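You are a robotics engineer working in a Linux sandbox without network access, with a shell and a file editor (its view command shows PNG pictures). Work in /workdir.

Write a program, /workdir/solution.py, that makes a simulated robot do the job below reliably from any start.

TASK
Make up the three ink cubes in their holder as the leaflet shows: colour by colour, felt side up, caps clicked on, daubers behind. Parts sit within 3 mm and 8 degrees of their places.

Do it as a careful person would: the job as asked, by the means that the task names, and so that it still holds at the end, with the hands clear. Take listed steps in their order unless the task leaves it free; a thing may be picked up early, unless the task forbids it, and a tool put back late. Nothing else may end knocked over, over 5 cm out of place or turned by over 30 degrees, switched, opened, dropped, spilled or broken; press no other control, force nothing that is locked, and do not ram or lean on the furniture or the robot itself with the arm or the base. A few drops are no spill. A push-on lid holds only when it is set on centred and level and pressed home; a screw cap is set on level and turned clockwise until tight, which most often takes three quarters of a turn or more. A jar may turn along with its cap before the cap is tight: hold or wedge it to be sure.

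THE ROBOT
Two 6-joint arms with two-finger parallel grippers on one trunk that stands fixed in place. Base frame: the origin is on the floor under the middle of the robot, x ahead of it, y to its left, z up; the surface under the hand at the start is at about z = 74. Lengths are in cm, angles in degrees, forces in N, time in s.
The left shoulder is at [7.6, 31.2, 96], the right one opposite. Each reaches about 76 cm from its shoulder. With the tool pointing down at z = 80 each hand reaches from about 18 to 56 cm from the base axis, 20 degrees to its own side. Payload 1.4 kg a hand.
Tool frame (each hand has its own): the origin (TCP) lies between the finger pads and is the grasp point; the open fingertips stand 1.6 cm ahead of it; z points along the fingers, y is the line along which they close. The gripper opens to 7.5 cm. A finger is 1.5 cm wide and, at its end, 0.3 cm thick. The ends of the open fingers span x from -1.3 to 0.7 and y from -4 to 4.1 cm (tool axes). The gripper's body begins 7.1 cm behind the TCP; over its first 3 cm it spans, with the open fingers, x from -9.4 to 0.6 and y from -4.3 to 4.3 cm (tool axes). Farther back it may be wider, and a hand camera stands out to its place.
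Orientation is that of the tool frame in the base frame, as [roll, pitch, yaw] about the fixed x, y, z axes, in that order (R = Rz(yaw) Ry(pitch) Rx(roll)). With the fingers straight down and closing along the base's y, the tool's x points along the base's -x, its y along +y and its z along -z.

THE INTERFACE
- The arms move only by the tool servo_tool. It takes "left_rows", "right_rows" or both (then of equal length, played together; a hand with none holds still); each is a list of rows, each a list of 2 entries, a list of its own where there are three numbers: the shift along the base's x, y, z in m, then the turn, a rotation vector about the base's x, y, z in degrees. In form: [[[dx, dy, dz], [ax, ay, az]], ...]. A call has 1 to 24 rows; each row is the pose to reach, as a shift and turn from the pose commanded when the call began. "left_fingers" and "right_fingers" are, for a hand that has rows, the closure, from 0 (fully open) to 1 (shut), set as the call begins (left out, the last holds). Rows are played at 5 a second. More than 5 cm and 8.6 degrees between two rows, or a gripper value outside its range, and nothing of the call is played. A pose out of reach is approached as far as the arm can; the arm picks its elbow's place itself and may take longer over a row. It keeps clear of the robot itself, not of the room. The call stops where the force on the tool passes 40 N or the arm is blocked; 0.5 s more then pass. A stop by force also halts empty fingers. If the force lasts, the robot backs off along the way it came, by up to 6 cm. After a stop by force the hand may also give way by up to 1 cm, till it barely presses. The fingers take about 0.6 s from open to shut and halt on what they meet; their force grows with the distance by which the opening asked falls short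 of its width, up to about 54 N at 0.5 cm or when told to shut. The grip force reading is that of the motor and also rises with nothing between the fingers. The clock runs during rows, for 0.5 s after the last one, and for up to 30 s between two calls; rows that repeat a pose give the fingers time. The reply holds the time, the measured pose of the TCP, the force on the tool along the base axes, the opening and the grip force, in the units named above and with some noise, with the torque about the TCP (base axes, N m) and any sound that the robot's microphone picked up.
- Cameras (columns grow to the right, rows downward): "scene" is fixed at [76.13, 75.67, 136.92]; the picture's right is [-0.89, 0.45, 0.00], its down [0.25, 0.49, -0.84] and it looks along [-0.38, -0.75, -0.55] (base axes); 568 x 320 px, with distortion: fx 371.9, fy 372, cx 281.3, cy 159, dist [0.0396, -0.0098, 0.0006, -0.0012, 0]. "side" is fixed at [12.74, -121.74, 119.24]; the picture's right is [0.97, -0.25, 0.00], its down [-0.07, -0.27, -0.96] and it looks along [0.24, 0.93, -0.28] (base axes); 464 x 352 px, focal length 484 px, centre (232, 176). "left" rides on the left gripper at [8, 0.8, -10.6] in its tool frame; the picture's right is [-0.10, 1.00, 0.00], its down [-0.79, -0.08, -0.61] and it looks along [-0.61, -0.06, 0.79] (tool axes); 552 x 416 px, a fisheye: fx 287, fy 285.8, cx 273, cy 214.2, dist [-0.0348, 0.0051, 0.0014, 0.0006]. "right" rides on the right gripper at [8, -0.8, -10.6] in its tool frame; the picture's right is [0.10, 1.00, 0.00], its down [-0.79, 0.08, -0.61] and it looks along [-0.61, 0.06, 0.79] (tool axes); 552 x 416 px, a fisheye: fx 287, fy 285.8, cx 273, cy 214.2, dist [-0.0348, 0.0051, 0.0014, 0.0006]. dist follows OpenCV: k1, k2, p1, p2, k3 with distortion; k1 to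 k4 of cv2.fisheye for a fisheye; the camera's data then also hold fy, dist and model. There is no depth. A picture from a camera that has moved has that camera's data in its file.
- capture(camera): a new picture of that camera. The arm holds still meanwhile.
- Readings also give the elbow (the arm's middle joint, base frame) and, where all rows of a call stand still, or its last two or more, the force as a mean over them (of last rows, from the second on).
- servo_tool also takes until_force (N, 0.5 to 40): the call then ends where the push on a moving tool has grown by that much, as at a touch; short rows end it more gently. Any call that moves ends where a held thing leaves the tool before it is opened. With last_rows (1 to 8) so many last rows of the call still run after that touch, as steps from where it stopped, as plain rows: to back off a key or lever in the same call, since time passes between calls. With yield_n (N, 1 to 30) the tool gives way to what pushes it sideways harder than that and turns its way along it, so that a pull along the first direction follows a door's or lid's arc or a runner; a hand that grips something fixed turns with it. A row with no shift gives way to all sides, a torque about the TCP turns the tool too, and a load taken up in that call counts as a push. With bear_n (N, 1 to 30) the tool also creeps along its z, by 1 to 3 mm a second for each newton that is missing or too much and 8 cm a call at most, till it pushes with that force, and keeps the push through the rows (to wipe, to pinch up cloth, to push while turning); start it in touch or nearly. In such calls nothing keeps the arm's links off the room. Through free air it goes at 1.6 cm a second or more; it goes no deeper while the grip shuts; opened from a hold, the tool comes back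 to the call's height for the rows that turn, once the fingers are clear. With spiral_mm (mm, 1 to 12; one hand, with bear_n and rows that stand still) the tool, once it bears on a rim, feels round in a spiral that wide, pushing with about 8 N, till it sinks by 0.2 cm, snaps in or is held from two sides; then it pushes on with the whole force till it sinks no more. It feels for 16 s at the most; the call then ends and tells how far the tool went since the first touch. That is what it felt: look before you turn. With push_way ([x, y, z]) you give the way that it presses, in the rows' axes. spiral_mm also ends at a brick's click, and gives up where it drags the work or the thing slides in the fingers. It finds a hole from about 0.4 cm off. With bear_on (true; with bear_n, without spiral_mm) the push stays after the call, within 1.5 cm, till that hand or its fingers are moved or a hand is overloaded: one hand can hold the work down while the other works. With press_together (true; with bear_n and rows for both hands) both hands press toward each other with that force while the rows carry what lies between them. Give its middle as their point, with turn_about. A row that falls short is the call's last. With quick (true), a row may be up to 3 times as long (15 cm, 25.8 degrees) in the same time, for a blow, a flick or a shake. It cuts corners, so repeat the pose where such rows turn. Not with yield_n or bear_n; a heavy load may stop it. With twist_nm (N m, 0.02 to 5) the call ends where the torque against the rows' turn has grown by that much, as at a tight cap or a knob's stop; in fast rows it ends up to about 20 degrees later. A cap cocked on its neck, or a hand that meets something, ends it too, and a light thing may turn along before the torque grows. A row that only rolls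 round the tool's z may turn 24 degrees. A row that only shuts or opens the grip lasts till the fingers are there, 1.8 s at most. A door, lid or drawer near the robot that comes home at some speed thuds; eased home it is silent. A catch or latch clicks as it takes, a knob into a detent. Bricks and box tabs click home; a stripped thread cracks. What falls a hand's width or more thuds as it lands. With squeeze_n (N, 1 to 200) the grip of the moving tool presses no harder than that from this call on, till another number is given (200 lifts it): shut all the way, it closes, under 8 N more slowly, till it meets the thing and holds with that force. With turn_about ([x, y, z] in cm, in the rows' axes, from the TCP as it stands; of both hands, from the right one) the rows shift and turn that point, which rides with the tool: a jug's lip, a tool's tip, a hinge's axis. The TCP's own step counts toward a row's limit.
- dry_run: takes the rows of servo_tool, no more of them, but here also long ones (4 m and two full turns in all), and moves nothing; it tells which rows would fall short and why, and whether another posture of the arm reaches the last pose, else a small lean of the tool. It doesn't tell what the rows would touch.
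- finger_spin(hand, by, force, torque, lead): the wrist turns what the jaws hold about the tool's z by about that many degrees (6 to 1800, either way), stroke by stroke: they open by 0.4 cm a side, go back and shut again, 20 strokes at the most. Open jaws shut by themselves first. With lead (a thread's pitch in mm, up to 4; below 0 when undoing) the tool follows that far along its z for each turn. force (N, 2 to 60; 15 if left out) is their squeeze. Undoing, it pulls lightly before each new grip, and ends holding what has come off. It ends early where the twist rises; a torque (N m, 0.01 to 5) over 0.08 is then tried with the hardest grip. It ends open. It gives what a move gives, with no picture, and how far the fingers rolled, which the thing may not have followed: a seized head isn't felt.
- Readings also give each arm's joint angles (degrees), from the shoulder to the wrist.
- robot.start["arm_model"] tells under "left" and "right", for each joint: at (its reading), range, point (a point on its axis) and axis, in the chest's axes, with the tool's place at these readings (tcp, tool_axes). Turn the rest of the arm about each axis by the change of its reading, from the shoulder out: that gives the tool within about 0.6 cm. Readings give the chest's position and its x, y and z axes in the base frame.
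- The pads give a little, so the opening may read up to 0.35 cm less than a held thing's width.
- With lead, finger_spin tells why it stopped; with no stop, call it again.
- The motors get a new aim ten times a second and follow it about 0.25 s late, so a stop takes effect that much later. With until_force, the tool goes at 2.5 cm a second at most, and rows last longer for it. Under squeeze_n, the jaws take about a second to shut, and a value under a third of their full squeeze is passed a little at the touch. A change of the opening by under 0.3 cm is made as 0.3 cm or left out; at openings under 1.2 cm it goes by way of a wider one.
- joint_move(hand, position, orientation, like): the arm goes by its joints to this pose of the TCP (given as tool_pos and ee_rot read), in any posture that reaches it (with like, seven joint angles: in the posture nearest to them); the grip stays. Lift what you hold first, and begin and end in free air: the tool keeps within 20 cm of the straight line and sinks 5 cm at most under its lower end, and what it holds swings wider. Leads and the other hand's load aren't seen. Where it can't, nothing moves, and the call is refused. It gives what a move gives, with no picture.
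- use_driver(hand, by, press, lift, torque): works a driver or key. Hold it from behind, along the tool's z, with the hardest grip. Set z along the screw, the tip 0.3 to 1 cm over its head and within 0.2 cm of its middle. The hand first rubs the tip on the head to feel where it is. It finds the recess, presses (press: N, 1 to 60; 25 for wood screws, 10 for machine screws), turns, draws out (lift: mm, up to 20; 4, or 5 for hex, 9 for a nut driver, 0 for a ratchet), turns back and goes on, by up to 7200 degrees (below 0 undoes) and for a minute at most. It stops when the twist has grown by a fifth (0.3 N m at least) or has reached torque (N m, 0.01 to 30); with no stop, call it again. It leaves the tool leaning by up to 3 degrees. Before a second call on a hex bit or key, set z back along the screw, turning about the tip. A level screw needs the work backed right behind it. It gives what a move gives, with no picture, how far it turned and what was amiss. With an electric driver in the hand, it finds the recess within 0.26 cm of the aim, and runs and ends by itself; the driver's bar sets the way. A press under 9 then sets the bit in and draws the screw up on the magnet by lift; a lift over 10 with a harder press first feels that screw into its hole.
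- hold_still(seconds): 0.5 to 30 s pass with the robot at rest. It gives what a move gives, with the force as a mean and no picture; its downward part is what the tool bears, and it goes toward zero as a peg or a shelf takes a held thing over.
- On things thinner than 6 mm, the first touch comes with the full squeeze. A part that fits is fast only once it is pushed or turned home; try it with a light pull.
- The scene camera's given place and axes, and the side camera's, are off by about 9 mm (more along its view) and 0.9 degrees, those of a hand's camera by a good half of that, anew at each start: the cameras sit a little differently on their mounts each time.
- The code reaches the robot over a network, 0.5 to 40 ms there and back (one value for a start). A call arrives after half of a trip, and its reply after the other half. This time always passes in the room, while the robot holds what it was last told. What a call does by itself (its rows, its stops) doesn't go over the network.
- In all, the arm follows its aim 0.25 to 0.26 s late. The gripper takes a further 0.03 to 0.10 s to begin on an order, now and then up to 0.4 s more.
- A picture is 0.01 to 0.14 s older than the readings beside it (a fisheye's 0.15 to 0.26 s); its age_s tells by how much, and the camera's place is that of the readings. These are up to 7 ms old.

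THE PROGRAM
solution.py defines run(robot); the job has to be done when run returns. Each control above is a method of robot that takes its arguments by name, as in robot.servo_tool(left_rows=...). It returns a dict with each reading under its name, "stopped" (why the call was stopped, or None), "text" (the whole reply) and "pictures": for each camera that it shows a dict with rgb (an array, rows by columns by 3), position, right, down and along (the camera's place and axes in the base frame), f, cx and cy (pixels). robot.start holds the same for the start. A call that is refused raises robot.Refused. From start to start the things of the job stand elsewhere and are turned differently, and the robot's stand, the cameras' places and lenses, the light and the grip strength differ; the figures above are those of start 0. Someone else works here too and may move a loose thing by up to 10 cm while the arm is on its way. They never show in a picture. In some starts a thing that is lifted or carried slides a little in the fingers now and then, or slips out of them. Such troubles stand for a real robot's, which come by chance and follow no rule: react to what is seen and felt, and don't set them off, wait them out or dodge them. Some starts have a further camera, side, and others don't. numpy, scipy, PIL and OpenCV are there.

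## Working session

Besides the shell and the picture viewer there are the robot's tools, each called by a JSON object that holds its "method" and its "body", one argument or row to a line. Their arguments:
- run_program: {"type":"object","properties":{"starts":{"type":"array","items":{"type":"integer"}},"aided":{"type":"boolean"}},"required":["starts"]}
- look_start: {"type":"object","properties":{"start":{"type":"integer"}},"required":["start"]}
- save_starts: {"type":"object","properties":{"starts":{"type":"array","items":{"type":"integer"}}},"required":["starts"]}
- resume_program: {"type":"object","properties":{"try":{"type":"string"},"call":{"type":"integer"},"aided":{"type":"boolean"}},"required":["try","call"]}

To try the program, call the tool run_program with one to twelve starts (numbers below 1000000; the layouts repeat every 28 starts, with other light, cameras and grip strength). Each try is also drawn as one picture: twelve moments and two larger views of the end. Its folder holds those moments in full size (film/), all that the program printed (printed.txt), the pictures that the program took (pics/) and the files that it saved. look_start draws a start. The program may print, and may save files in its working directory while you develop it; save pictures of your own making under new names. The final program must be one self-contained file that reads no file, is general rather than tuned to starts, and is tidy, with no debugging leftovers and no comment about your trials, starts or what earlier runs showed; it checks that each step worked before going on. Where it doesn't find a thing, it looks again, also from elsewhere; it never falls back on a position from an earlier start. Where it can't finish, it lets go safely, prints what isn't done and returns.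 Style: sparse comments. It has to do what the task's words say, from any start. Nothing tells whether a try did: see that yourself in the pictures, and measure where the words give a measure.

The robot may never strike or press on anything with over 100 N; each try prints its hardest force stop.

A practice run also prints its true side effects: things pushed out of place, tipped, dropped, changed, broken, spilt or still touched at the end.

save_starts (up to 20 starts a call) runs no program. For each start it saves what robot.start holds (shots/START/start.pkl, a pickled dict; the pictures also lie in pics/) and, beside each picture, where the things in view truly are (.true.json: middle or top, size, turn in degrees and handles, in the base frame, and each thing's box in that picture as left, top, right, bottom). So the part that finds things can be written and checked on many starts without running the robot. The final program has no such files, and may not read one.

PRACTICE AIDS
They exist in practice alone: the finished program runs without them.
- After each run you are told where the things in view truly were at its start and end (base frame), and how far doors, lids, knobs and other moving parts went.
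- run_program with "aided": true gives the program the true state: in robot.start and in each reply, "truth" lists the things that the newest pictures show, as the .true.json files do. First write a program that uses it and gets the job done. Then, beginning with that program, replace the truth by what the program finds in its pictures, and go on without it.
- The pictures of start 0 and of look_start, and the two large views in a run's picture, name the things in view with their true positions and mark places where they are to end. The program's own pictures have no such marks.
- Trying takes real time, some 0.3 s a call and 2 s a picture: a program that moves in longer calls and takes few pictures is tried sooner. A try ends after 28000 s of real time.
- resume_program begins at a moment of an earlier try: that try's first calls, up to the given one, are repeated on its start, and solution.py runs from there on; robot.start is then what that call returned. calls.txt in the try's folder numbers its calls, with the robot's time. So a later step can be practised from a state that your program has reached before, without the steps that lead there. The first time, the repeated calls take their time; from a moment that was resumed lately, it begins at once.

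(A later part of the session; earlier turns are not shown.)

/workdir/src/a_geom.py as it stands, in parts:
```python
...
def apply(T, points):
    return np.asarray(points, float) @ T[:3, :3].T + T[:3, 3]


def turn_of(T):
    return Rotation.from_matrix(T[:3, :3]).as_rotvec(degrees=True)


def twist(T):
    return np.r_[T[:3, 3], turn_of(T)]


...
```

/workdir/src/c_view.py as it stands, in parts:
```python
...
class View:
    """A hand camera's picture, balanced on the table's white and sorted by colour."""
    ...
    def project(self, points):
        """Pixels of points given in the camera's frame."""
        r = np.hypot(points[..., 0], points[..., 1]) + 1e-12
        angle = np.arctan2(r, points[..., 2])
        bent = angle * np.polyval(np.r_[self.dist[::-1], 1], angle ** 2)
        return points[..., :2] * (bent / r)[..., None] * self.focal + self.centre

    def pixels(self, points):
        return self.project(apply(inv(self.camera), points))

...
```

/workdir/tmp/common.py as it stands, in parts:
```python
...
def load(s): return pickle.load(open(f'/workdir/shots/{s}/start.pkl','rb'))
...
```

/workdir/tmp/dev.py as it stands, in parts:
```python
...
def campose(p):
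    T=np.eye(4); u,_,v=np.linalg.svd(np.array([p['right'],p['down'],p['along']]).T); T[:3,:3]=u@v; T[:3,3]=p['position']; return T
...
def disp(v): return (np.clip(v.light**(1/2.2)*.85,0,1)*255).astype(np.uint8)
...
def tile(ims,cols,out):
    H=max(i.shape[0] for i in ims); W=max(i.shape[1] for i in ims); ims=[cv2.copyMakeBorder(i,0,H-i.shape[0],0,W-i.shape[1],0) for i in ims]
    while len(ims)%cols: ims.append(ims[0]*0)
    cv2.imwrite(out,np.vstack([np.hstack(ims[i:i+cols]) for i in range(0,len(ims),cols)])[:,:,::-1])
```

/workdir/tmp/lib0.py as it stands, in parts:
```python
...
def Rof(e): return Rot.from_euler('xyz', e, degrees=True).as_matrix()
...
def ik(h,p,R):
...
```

View /workdir/tmp/a.png

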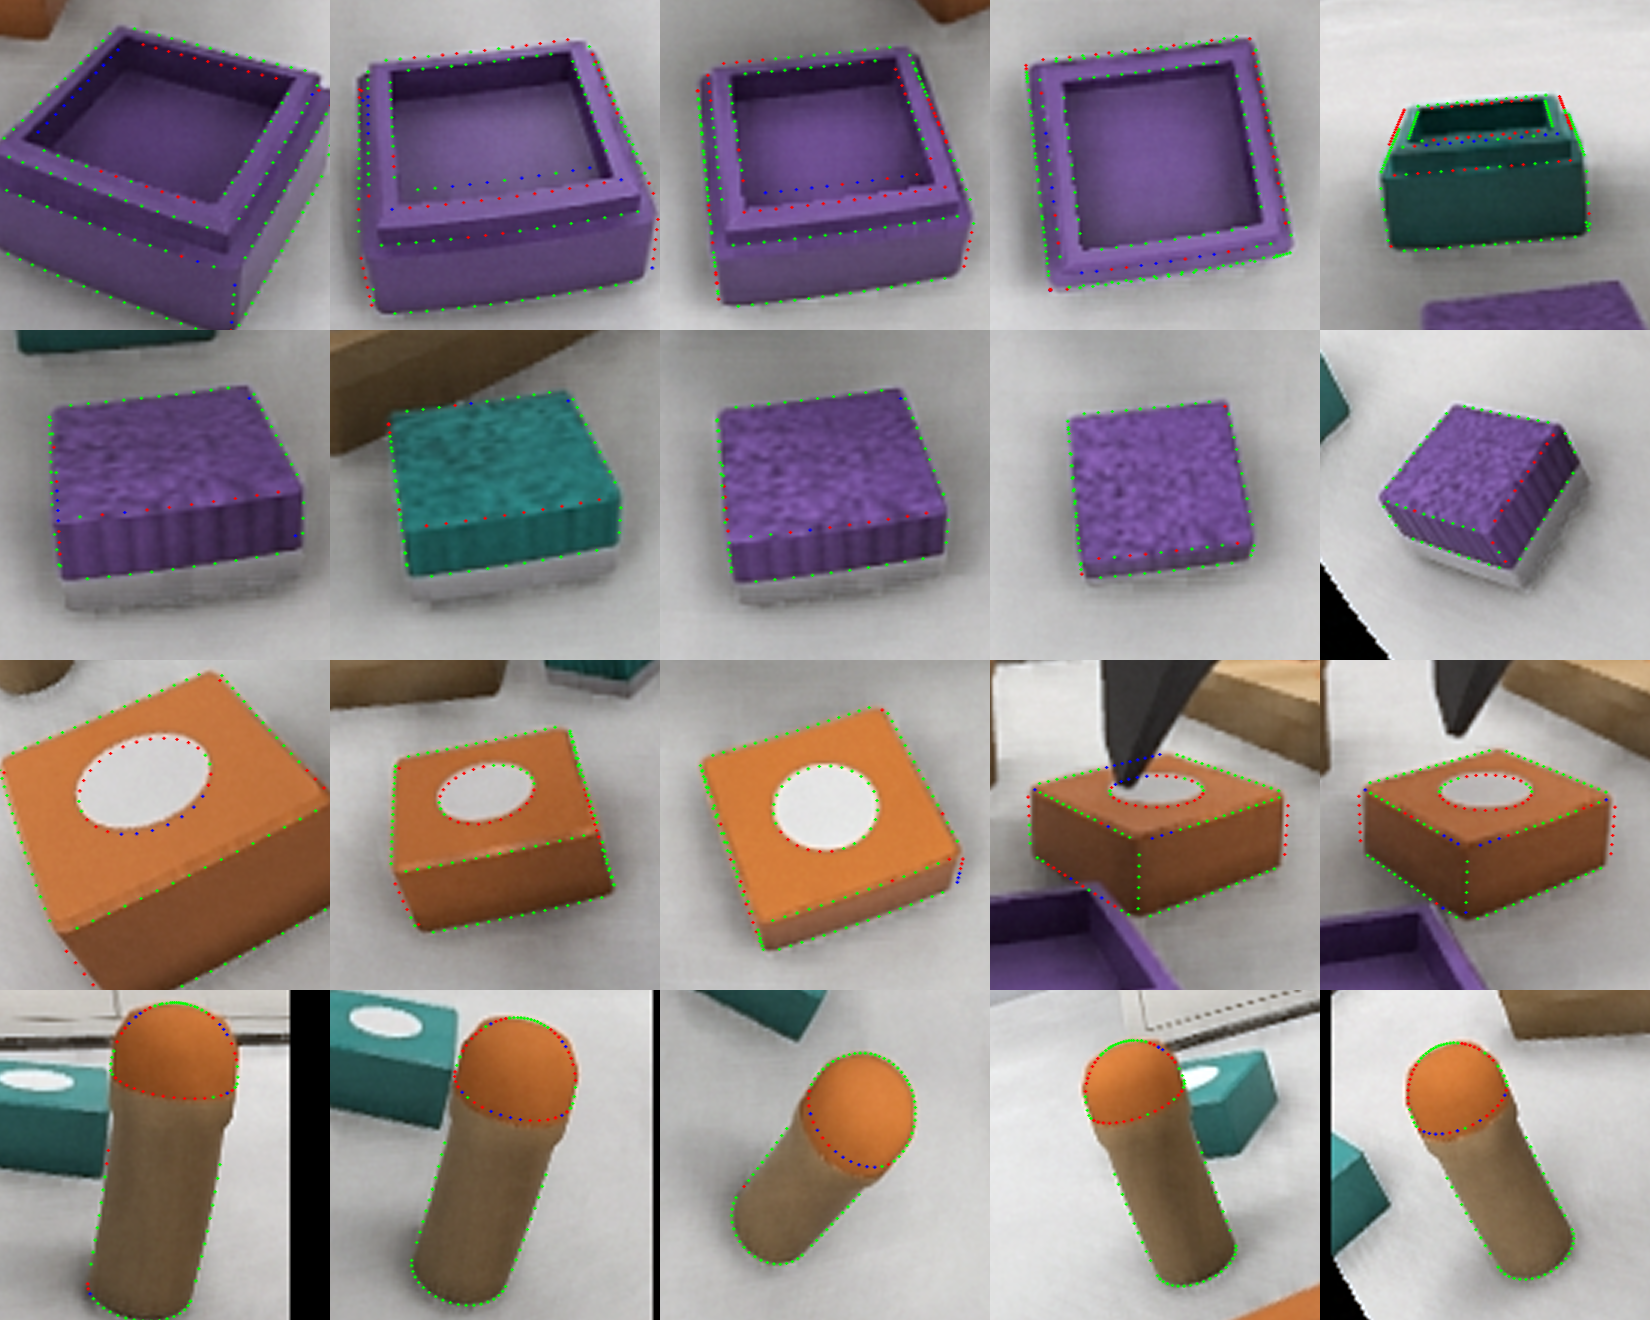

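View /workdir/start0/pics/000_scene.png

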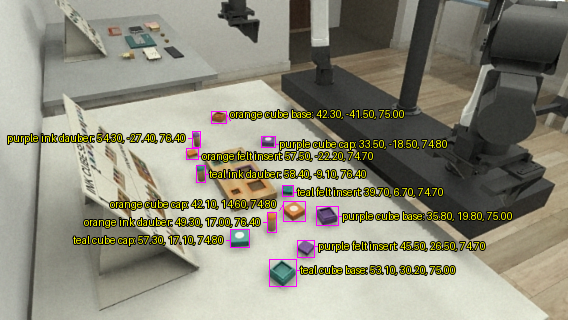

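```bash
cd /workdir && cat tmp/exp3.py; cat shots/0/*scene.true.json 2>/dev/null | head -60; ls shots/0 shots/0/pics; ls runs/007_start0
```

```text
def run(robot):
    a=Rec(robot)
    def go(h,x,y,z,yaw,pit,**k):
        a.move(h,[x,y,z],pose(yaw,pit),**k)
    go('left',34,30,92,0,0); go('right',34,-30,92,0,0)
    for h in SIDE:
        for c in (0,.3,.6,1,0): go(h,34,30*SIDE[h],92,0,0,hold=4,**{h+'_fingers':c}); a.cap(h,'fingers')
    go('right',30,-4,88,80,45); go('left',38,9,86,0,0); a.cap('right','side')
    go('left',36,9,86,-60,0); a.cap('right','side')
    go('left',36,9,86,-60,0,left_fingers=.6,hold=4); a.cap('right','side')
    go('left',36,12,86,0,0); go('left',36,12,86,60,0); a.cap('right','side')
    go('right',34,-30,92,0,0)
    go('left',36,12,86,0,0)
    h='left'
    for (x,y,yaw,pit) in ((36,-3,0,25),(40,38,0,0)):
        go(h,x,y,84,yaw,pit,left_fingers=.9); go(h,x,y,78,yaw,pit)
        for z in (77,76.5,76,75.5,75,74.5,74,73,72,74,76,78):
            go(h,x,y,z,yaw,pit,hold=3); a.show(h,'z%.1f'%z)
            if z in (76.5,75,72): a.cap(h,'touch')
        go(h,x,y,86,yaw,pit)
    go(h,36,-3,86,0,25); go(h,36,-3,76.2,0,25)
    for f in (5,15,25):
        r=a.rows(h,[[np.zeros(3),np.zeros(3)]]*10,bear_n=f,push_way=[0,0,-1]); a.show(h,'bear%d'%f); print(r['t'])
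    r=a.rows(h,[[np.zeros(3),np.zeros(3)]]*3); a.show(h,'still')
    r=a.rows(h,[[np.array([0,0,3.]),np.zeros(3)]]*3); a.show(h,'up')
    a.save()
shots/0:
pics
start.pkl

shots/0/pics:
000_left.json
000_left.png
000_left.true.json
000_right.json
000_right.png
000_right.true.json
000_scene.json
000_scene.png
000_scene.true.json
000_side.json
000_side.png
000_side.true.json
calls.txt
film
film.png
log.pkl
pics
printed.txt
solution.py
```

```bash
cd /workdir/tmp && cat > t2.py <<'E'
from dev import *
F=pickle.load(open('pf.pkl','rb'))
def mk(d): v=View.__new__(View); v.__dict__=d; return v
ims=[]
for k,idx in (('base',[0,1,4]),('cap',[0,1,4]),('dauber',[0,1,3])):
    G=sorted([f for f in F if f[1]==k],key=lambda f:f[5])
    for i in idx:
        d,k,c,T,T0,D,s=G[i]; v=mk(d); c0=v.project(apply(T,[(0,0,SHAPES[k].height/2)]))[0]; half=int(287*3.3/D); z=520/(2*half)
        M=np.array([[-z,0,(c0[0]+half)*z],[0,-z,(c0[1]+half)*z]],float); im=cv2.warpAffine(disp(v),M,(520,520),flags=cv2.INTER_LANCZOS4)
        ims.append((255*(im/255.)**.7).astype(np.uint8))
tile(ims,3,'a.png'); print([(k,sum(f[1]==k for f in F)) for k in KINDS])
E
python t2.py
```

```text
[('base', 7), ('felt', 11), ('cap', 7), ('dauber', 5)]
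```

View /workdir/tmp/a.png

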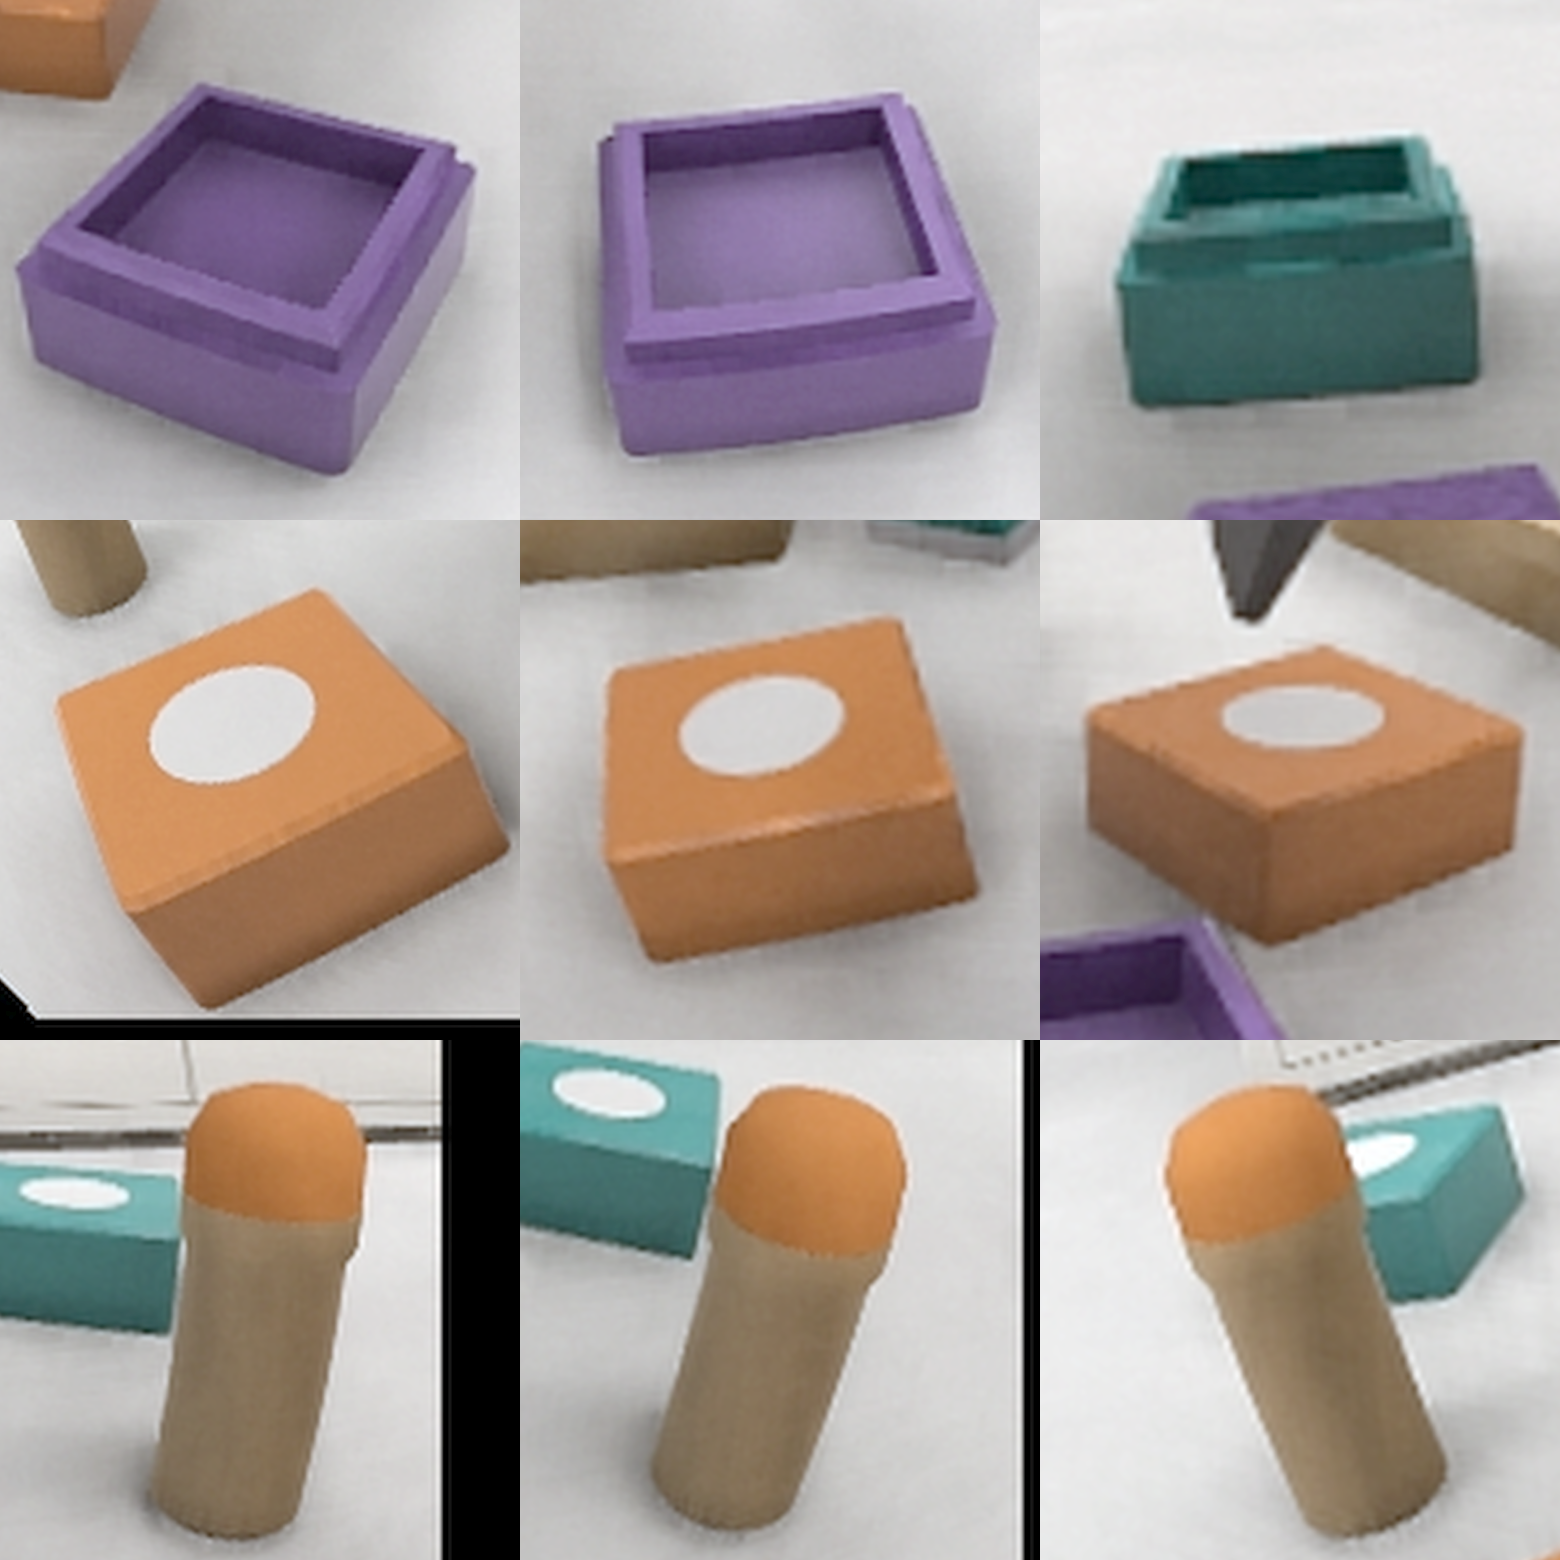

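```bash
cd /workdir/tmp && cat > t3.py <<'E'
from dev import *
from lib0 import Rof
L=pickle.load(open('../runs/007_start0/log.pkl','rb'))
C=[l for l in L if l[0]=='cap' and l[5]=='fingers']
for l in [l for l in L if l[0]=='cap'][::3]:
    h=l[1]; p=l[2]; r=l[3]; R=Rof(r[h+'_ee_rot']); np.set_printoptions(precision=3)
    print(h,(np.array(p['position'])-r[h+'_tool_pos'])@R, R.T@p['along'], r[h+'_width'],p['position'],p['along'])
a=C[0][2]['rgb'][::-1,::-1]; b=C[2][2]['rgb'][::-1,::-1]
z=lambda im:cv2.resize((255*(im[90:260,165:390]/255.)**.6).astype(np.uint8),None,fx=2.45,fy=2.45,interpolation=cv2.INTER_CUBIC)
tile([a,b,C[3][2]['rgb'][::-1,::-1],z(a),z(b),z(C[3][2]['rgb'][::-1,::-1])],3,'a.png')
E
python t3.py
```

```text
left [  8.029   0.873 -10.709] [-0.61  -0.059  0.79 ] 7.49 [ 25.92  30.9  102.68] [ 0.609 -0.062 -0.791]
left [  8.001   0.872 -10.747] [-0.61 -0.06  0.79] 0.0 [ 25.96  30.9  102.71] [ 0.611 -0.062 -0.789]
right [  7.947  -0.733 -10.653] [-0.61   0.059  0.79 ] 5.31 [ 26.29 -30.81 102.75] [ 0.614  0.062 -0.787]
right [  7.944  -0.775 -10.626] [-0.61  0.06  0.79] 7.49 [ 26.32 -30.77 102.7 ] [ 0.613  0.059 -0.788]
right [  7.959  -0.797 -10.592] [-0.609  0.06   0.791] 7.49 [ 28.45 -16.96  89.95] [ 0.12   0.985 -0.127]
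left [  7.963   0.832 -10.746] [-0.61 -0.06  0.79] 0.66 [24.22 -2.26 82.37] [ 0.889 -0.062 -0.454]
left [  7.991   0.814 -10.708] [-0.61  -0.059  0.79 ] 0.69 [31.94 38.83 86.22] [ 0.613 -0.058 -0.788]
```

View /workdir/tmp/a.png

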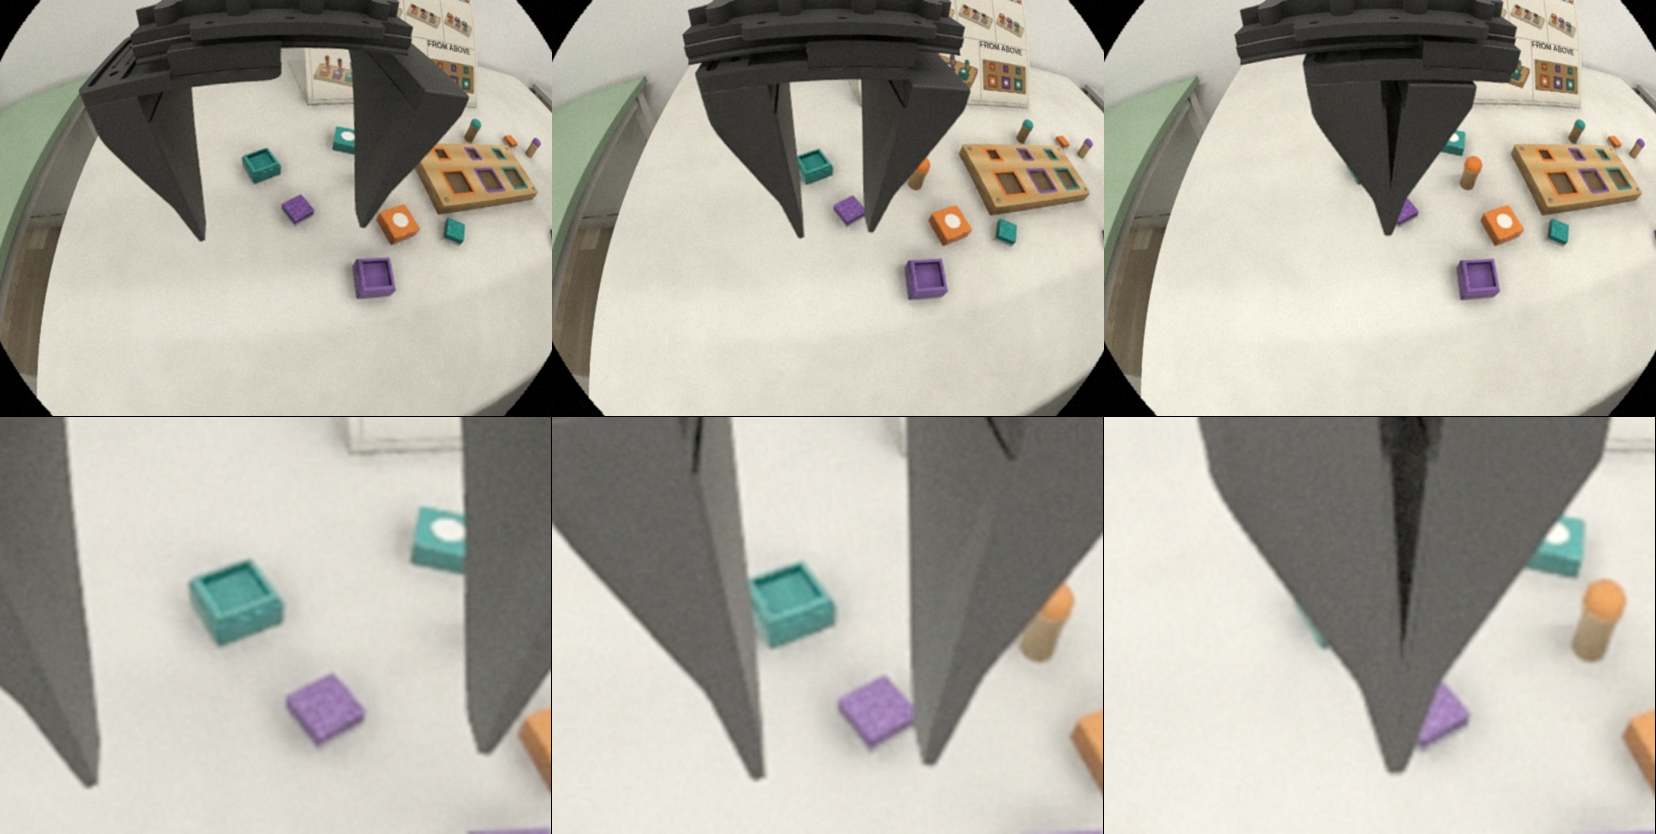

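```bash
cd /workdir/tmp && cat > t4.py <<'E'
from dev import *
from lib0 import Rof
L=pickle.load(open('../runs/007_start0/log.pkl','rb'))
C=[l for l in L if l[0]=='cap' and l[5]=='side']
ims=[]
for l in C:
    v=View(l[2],campose(l[2])); r=l[3]; T=np.eye(4); T[:3,:3]=Rof(r['left_ee_rot']); T[:3,3]=r['left_tool_pos']
    im=cv2.resize((255*(l[2]['rgb']/255.)**.6).astype(np.uint8),None,fx=1.5,fy=1.5,interpolation=cv2.INTER_CUBIC)
    w=r['left_width']/2
    for P,c in (([(0,w,1.6),(0,-w,1.6)],(255,0,0)),([(8,.8,-10.6)],(0,255,0)),([(x,y,z) for x in (-9.4,.6) for y in (-4.3,4.3) for z in (-7.1,-10.1)],(0,0,255)),([(-4.4,0,-16.63)],(255,0,255))):
        for p in v.pixels(apply(T,P)): cv2.circle(im,tuple(np.rint(p*1.5).astype(int)),3,c,-1)
    ims.append(im[::-1,::-1].copy())
tile(ims,2,'a.png')
E
python t4.py
```

```text
(no output)
```

View /workdir/tmp/a.png

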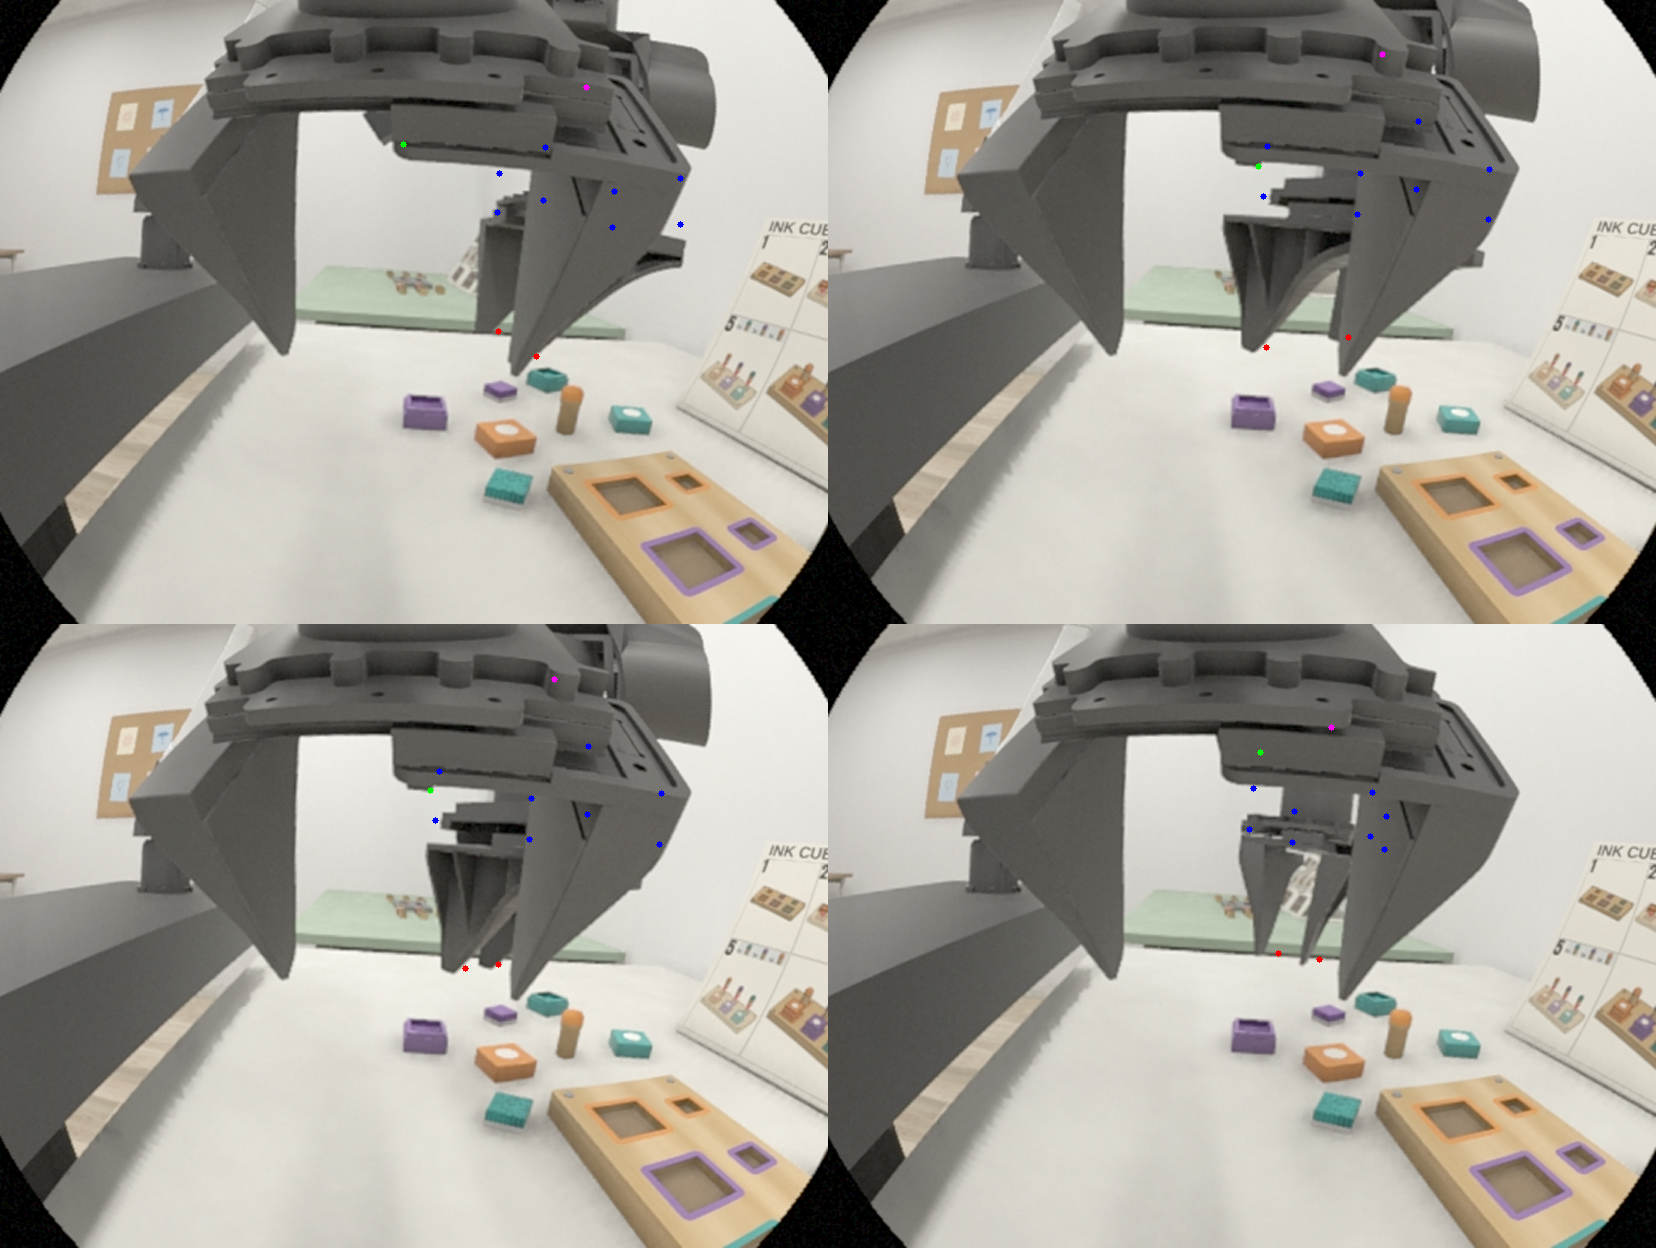

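```bash
cd /workdir/tmp && cat > t5.py <<'E'
from common import *
from lib0 import ik,Rof
np.set_printoptions(precision=2,suppress=True,linewidth=170)
for run in ('005_start0','006_start28','007_start0'):
  L=pickle.load(open(f'../runs/{run}/log.pkl','rb'))
  for h in ('left','right'):
    M=[l for l in L if l[0]=='move' and l[1]==h]
    if run[:3]=='007': M=M[:22]
    if len(M)<10: continue
    QC=np.array([ik(h,*m[2]) for m in M]); QR=np.array([ik(h,np.array(m[3][h+'_tool_pos']),Rof(m[3][h+'_ee_rot'])) for m in M])
    d=np.diff(QC,axis=0); e=(QR-QC)[1:]
    print(run,h,len(M))
    for j in range(6):
        f=lambda m:'%6.2f±%.2f(%2d)'%(np.median(e[m,j]),1.48*np.median(abs(e[m,j]-np.median(e[m,j]))),m.sum()) if m.sum() else ' '*15
        print('  j',j,'big+',f(d[:,j]>4),'big-',f(d[:,j]<-4),'small+',f((d[:,j]>.7)&(d[:,j]<4)),'small-',f((d[:,j]<-.7)&(d[:,j]>-4)))
L=pickle.load(open(f'../runs/005_start0/log.pkl','rb')); h='left'
M=[l for l in L if l[0]=='move' and l[1]==h][-32:]
QC=np.array([ik(h,*m[2]) for m in M]); QR=np.array([ik(h,np.array(m[3][h+'_tool_pos']),Rof(m[3][h+'_ee_rot'])) for m in M])
for a,b,c in zip(np.diff(QC,axis=0),np.diff(QR,axis=0),(QR-QC)[1:]): print(a,b,c)
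E
python t5.py
```

```text
005_start0 left 88
  j 0 big+   4.96±5.85( 9) big-   7.64±4.62(10) small+   8.16±3.77( 6) small-                
  j 1 big+   1.31±11.71(14) big-  -7.18±12.52(12) small+  10.02±15.26( 2) small-  -9.52±14.63( 2)
  j 2 big+   0.19±25.43(13) big-  -0.34±15.77(12) small+ -38.19±8.89( 2) small-   9.96±14.98( 2)
  j 3 big+  -0.64±20.85(11) big-  -0.03±11.28(18) small+                 small-  41.29±0.00( 1)
  j 4 big+  11.58±11.16(12) big-  16.14±11.03(12) small+                 small-                
  j 5 big+ -82.10±69.82( 9) big- -79.91±80.38(14) small+ -100.88±38.77( 2) small- -40.70±60.71( 2)
005_start0 right 25
  j 0 big+   0.80±1.29( 6) big-   7.74±11.33( 6) small+   2.64±4.04( 5) small-                
  j 1 big+  -1.02±1.28( 7) big-  -5.33±7.73( 8) small+  10.46±16.15( 2) small-   0.25±0.00( 1)
  j 2 big+   0.76±30.12( 9) big-   3.37±2.64( 7) small+ -47.65±0.00( 1) small-   0.82±0.00( 1)
  j 3 big+  -4.34±5.49( 6) big-  -0.48±6.38(12) small+                 small-                
  j 4 big+   9.95±12.89( 7) big-   9.74±10.13( 8) small+                 small-                
  j 5 big+ -121.66±24.64( 6) big- -102.95±61.82( 9) small+ -133.71±0.00( 1) small-   0.33±0.00( 1)
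006_start28 left 34
  j 0 big+  -0.09±0.04( 8) big-   0.13±0.07( 5) small+  -0.06±0.10( 7) small-  -0.03±0.05( 5)
  j 1 big+  -0.39±0.11(12) big-   0.30±0.09(10) small+  -0.38±0.09( 3) small-  -0.04±0.00( 1)
  j 2 big+  -0.05±0.24(11) big-   0.30±0.15(11) small+   0.12±0.08( 2) small-   0.26±0.14( 3)
  j 3 big+  -0.18±0.28( 8) big-   0.05±0.27(17) small+   0.18±0.15( 3) small-                
  j 4 big+  -0.15±0.12( 9) big-   0.14±0.21( 7) small+  -0.17±0.05( 2) small-   0.04±0.14( 4)
  j 5 big+  -0.19±0.20( 7) big-   0.28±0.16( 7) small+   0.05±0.06( 4) small-   0.22±0.29( 5)
007_start0 left 22
  j 0 big+  -0.12±0.04( 3) big-   0.08±0.00( 1) small+  -0.09±0.00( 1) small-   0.06±0.00( 1)
  j 1 big+  -0.27±0.08( 4) big-   0.36±0.00( 1) small+  -2.06±2.87( 2) small-   0.32±0.28( 2)
  j 2 big+  -0.19±0.20( 4) big-   0.30±0.06( 2) small+                 small-  -0.01±0.00( 1)
  j 3 big+                 big-   0.27±0.15( 2) small+  -0.20±0.00( 1) small-   0.35±0.52(12)
  j 4 big+   0.01±0.00( 1) big-                 small+                 small-                
  j 5 big+  -0.17±0.05( 4) big-   0.25±0.10( 2) small+                 small-                
[-0.16 -0.06  0.08 -0.03 -0.05 -0.16] [-0.13 -0.12  0.3  -0.22  0.06 -0.17] [  9.11   7.15  -2.41   5.97  29.37 -75.3 ]
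[-0.16 -0.06  0.08 -0.03 -0.05 -0.16] [-0.17 -0.09  0.05 -0.02  0.05 -0.22] [  9.11   7.12  -2.44   5.99  29.48 -75.36]
[-0.16 -0.06  0.08 -0.03 -0.05 -0.16] [-0.19  0.02  0.14 -0.29 -0.03 -0.24] [  9.08   7.2   -2.38   5.73  29.5  -75.44]
[ 0.16  0.06 -0.08  0.03  0.05  0.16] [ 0.05 -0.06 -0.07  0.11 -0.07  0.07] [  8.96   7.09  -2.37   5.8   29.38 -75.52]
[ 0.16  0.06 -0.08  0.03  0.05  0.16] [ 0.16 -0.07  0.11 -0.11  0.06  0.01] [  8.96   6.96  -2.19   5.66  29.38 -75.67]
[ 0.16  0.06 -0.08  0.03  0.05  0.16] [ 0.07  0.05 -0.05  0.12  0.03  0.2 ] [  8.86   6.95  -2.16   5.74  29.35 -75.62]
[ 0.16  0.06 -0.08  0.03  0.05  0.16] [-0.05 -0.04 -0.09  0.11 -0.07  0.07] [  8.64   6.85  -2.17   5.82  29.23 -75.7 ]
[ 0.16  0.06 -0.08  0.04  0.05  0.15] [ 0.18  0.05 -0.26  0.11 -0.01  0.05] [  8.66   6.83  -2.35   5.9   29.16 -75.81]
[ 0.16  0.06 -0.08  0.04  0.05  0.15] [ 0.23  0.04 -0.19  0.27  0.1   0.34] [  8.72   6.81  -2.47   6.14  29.21 -75.63]
[ 0.16  0.06 -0.08  0.04  0.05  0.15] [ 0.09  0.2  -0.17  0.07 -0.05  0.05] [  8.66   6.96  -2.56   6.17  29.1  -75.73]
[ 0.16  0.06 -0.08  0.04  0.05  0.15] [ 0.33  0.13 -0.29  0.29  0.04  0.47] [  8.82   7.02  -2.76   6.43  29.09 -75.41]
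[ 0.16  0.06 -0.08  0.04  0.05  0.15] [ 0.09  0.06 -0.24  0.19 -0.06  0.13] [  8.75   7.02  -2.92   6.58  28.97 -75.44]
[ 0.16  0.06 -0.08  0.04  0.05  0.15] [ 0.11  0.04 -0.06  0.18  0.03  0.06] [  8.7    7.    -2.9    6.73  28.94 -75.54]
[ 0.   -0.1  -0.12  0.22  0.    0.  ] [0. 0. 0. 0. 0. 0.] [  8.7    7.1   -2.77   6.51  28.94 -75.54]
[ 0.   -0.1  -0.13  0.22  0.    0.  ] [ 0.04 -0.03 -0.18  0.34 -0.05  0.11] [  8.74   7.17  -2.83   6.62  28.9  -75.43]
[ 0.   -0.1  -0.13  0.22  0.    0.  ] [-0.01 -0.04  0.03  0.   -0.   -0.01] [  8.73   7.23  -2.68   6.4   28.9  -75.44]
[ 0.   -0.1  -0.13  0.22  0.    0.  ] [-0.    0.05 -0.11  0.31  0.03 -0.03] [  8.73   7.38  -2.66   6.49  28.93 -75.47]
[ 0.   -0.1  -0.13  0.22  0.    0.  ] [ 0.02 -0.05 -0.13  0.36  0.03  0.07] [  8.75   7.42  -2.66   6.62  28.96 -75.4 ]
[ 0.   -0.1  -0.13  0.22  0.    0.  ] [-0.02 -0.13  0.06  0.1  -0.07 -0.08] [  8.73   7.39  -2.47   6.49  28.89 -75.48]
[ 0.   -0.09 -0.13  0.22  0.    0.  ] [ 0.16 -0.02 -0.34  0.47  0.02  0.19] [  8.89   7.46  -2.69   6.74  28.91 -75.29]
[ 0.    0.09  0.13 -0.22  0.    0.  ] [ 0.03  0.03 -0.01 -0.03  0.07  0.09] [  8.92   7.4   -2.83   6.93  28.98 -75.2 ]
[ 0.    0.1   0.13 -0.22  0.    0.  ] [-0.01 -0.02  0.04 -0.19 -0.02 -0.05] [  8.91   7.29  -2.92   6.96  28.96 -75.25]
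[ 0.    0.1   0.13 -0.22  0.    0.  ] [-0.01 -0.03  0.18 -0.26  0.05 -0.07] [  8.9    7.16  -2.86   6.92  29.01 -75.32]
[ 0.    0.1   0.13 -0.22  0.    0.  ] [-0.03  0.05 -0.09  0.04 -0.07  0.1 ] [  8.87   7.11  -3.08   7.18  28.94 -75.23]
[ 0.    0.1   0.13 -0.22  0.    0.  ] [ 0.01 -0.01  0.03 -0.18 -0.02 -0.04] [  8.88   7.01  -3.18   7.23  28.92 -75.26]
[ 0.    0.1   0.13 -0.22  0.    0.  ] [-0.04  0.07  0.34 -0.45 -0.01 -0.05] [  8.84   6.98  -2.96   7.01  28.91 -75.31]
[ 0.    0.1   0.12 -0.22  0.    0.  ] [ 0.04  0.18 -0.1  -0.09  0.07  0.11] [  8.88   7.07  -3.19   7.14  28.98 -75.2 ]
[ 0.    0.1   0.12 -0.22  0.    0.  ] [ 0.02  0.15  0.28 -0.49 -0.01 -0.09] [  8.9    7.12  -3.03   6.88  28.97 -75.3 ]
[ 0.    0.1   0.12 -0.22  0.    0.  ] [-0.01  0.17  0.01 -0.19 -0.   -0.01] [  8.9    7.19  -3.14   6.91  28.97 -75.3 ]
[ 0.    0.1   0.12 -0.22  0.    0.  ] [ 0.01 -0.04  0.14 -0.09  0.    0.02] [  8.91   7.05  -3.12   7.05  28.97 -75.29]
[-32.51  -4.55  -9.39  33.06  -5.99 -31.5 ] [-31.96 -20.25   7.54  14.38  -7.53 -35.7 ] [  9.46  -8.65  13.81 -11.63  27.43 -79.48]
```

```bash
cd /workdir/tmp && cat > t6.py <<'E'
from dev import *
from lib0 import ik,Rof
from kin import fk
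np.set_printoptions(precision=3,suppress=True,linewidth=170)
for run in ('005_start0','006_start28'):
  L=pickle.load(open(f'../runs/{run}/log.pkl','rb'))
  for h in ('left','right'):
    C=[l for l in L if l[0]=='cap' and l[1]==h]
    if not C: continue
    D=[]
    for l in C:
        r=l[3]; T=np.eye(4); T[:3,:3]=Rof(r[h+'_ee_rot']); T[:3,3]=r[h+'_tool_pos']; D.append(inv(T)@campose(l[2]))
    M=np.eye(4); M[:3,:3]=Rotation.from_matrix([d[:3,:3] for d in D]).mean().as_matrix(); M[:3,3]=np.mean([d[:3,3] for d in D],0)
    X=np.array([twist(d@inv(M)) for d in D]); print(run,h,len(C),M[:3,3],turn_of(M),'sd',X.std(0))
    if run[:3]=='005' and h=='left': print(X)
print(L[-1][3]['text'] if L[-1][0]=='move' else L[-2][3]['text'])
print({k:v for k,v in C[0][2].items() if k!='rgb'} if C else '')
E
python t6.py; python kin2.py | grep rms
```

```text
005_start0 left 32 [  8.014   0.759 -10.727] [-28.481 -31.322  91.761] sd [0.038 0.04  0.03  0.039 0.052 0.029]
[[-0.032  0.051  0.     0.02  -0.029  0.056]
 [-0.038  0.083 -0.039  0.001 -0.051 -0.03 ]
 [-0.083  0.085 -0.022  0.06  -0.07   0.013]
 [-0.068  0.07  -0.075  0.071 -0.056  0.017]
 [-0.062  0.047 -0.073  0.074 -0.074  0.047]
 [-0.015  0.034 -0.022 -0.035 -0.024 -0.013]
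 [-0.018 -0.03  -0.041 -0.04  -0.059 -0.014]
 [-0.01  -0.018 -0.02  -0.014 -0.026 -0.011]
 [ 0.01  -0.025 -0.011 -0.056  0.025 -0.017]
 [-0.006 -0.013 -0.02  -0.059 -0.008 -0.002]
 [-0.009 -0.03   0.003 -0.005  0.029  0.011]
 [-0.016 -0.06  -0.021 -0.012  0.072  0.048]
 [-0.041 -0.036 -0.03  -0.002  0.125  0.026]
 [-0.047 -0.059  0.01   0.033  0.029  0.022]
 [-0.017 -0.062 -0.005  0.068  0.115 -0.032]
 [-0.025 -0.034  0.005 -0.    -0.007 -0.048]
 [-0.031 -0.054  0.013 -0.014  0.031  0.027]
 [-0.006 -0.008 -0.02  -0.031  0.072  0.038]
 [ 0.039 -0.     0.033 -0.039  0.037 -0.045]
 [ 0.     0.003  0.02   0.062  0.081  0.03 ]
 [ 0.046  0.045  0.02   0.033 -0.016 -0.062]
 [ 0.037  0.057  0.044  0.006 -0.049 -0.005]
 [ 0.045 -0.02   0.015  0.008 -0.027 -0.018]
 [ 0.037 -0.01   0.001 -0.052  0.016 -0.002]
 [ 0.045 -0.011  0.03  -0.043  0.002  0.019]
 [ 0.029  0.001  0.034 -0.002 -0.036  0.015]
 [ 0.043 -0.005  0.02  -0.043  0.016  0.001]
 [ 0.04  -0.009  0.029 -0.031  0.023  0.003]
 [ 0.04   0.001  0.03  -0.032  0.024  0.005]
 [ 0.04  -0.002  0.032  0.017 -0.056 -0.028]
 [ 0.04   0.006  0.033  0.024 -0.055 -0.023]
 [ 0.031  0.005  0.028  0.03  -0.055 -0.026]]
005_start0 right 20 [  7.95   -0.796 -10.612] [-30.546 -27.728  81.085] sd [0.021 0.019 0.021 0.034 0.062 0.029]
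006_start28 left 21 [  7.844   0.68  -10.743] [-28.504 -31.36   91.751] sd [0.059 0.039 0.06  0.038 0.031 0.025]
t: 57.6
left_tool_pos: [50.03, 10.07, 91.73]
left_ee_rot: [179.7, 40.0, 179.8]
left_contact_force: [-0.1, 0.3, 0.6]
left_mean force: [0.42, -0.43, 0.13]
left_moment: [0.04, 0.02, 0.01]
left_width: 7.47
left_gripper_force: 0.1
left_joint angles: [28.6, 24.8, 0.0, 94.4, 24.5, 108.1, 22.5]
left_elbow: [17.5, 23.71, 120.0]
right_tool_pos: [31.77, -9.97, 96.0]
right_ee_rot: [179.8, -0.1, -179.9]
right_contact_force: [-0.3, 0.5, 0.0]
right_mean force: [0.0, -0.02, -0.06]
right_moment: [0.01, 0.04, -0.03]
right_width: 7.5
right_gripper_force: 0.1
right_joint angles: [33.5, 19.9, 0.0, 85.7, 74.4, 89.8, 33.4]
right_elbow: [15.18, -23.89, 120.78]
left joints allow a turn about the tool's z of: [140.0, -90.0]
chest position: [-0.02, -0.02, 96.0]
chest axes: [[1.0, 0.0, 0.0], [0.0, 1.0, 0.0], [0.0, 0.0, 1.0]]

cam off [46.87 -4.67 -0.    0.51] rms [0.08 0.1  0.1  0.14 0.14 0.1 ]
cam off+sag [46.94 -4.78 -0.    0.46] rms [0.08 0.09 0.09 0.1  0.12 0.1 ]
cam off+sag+bl [46.94 -4.78  0.    0.48] rms [0.05 0.06 0.08 0.09 0.1  0.08]
cam off+sag+bl+base [46.88 -4.83 -0.    0.43] rms [0.05 0.05 0.06 0.09 0.09 0.05]
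tool off [46.89 -4.72 -0.    0.47] rms [0.08 0.1  0.09 0.14 0.14 0.1 ]
tool off+sag [46.94 -4.82  0.    0.43] rms [0.07 0.09 0.08 0.1  0.12 0.1 ]
tool off+sag+bl [46.95 -4.82 -0.    0.45] rms [0.05 0.06 0.07 0.09 0.1  0.08]
tool off+sag+bl+base [46.88 -4.89  0.    0.39] rms [0.05 0.05 0.05 0.09 0.09 0.05]
```

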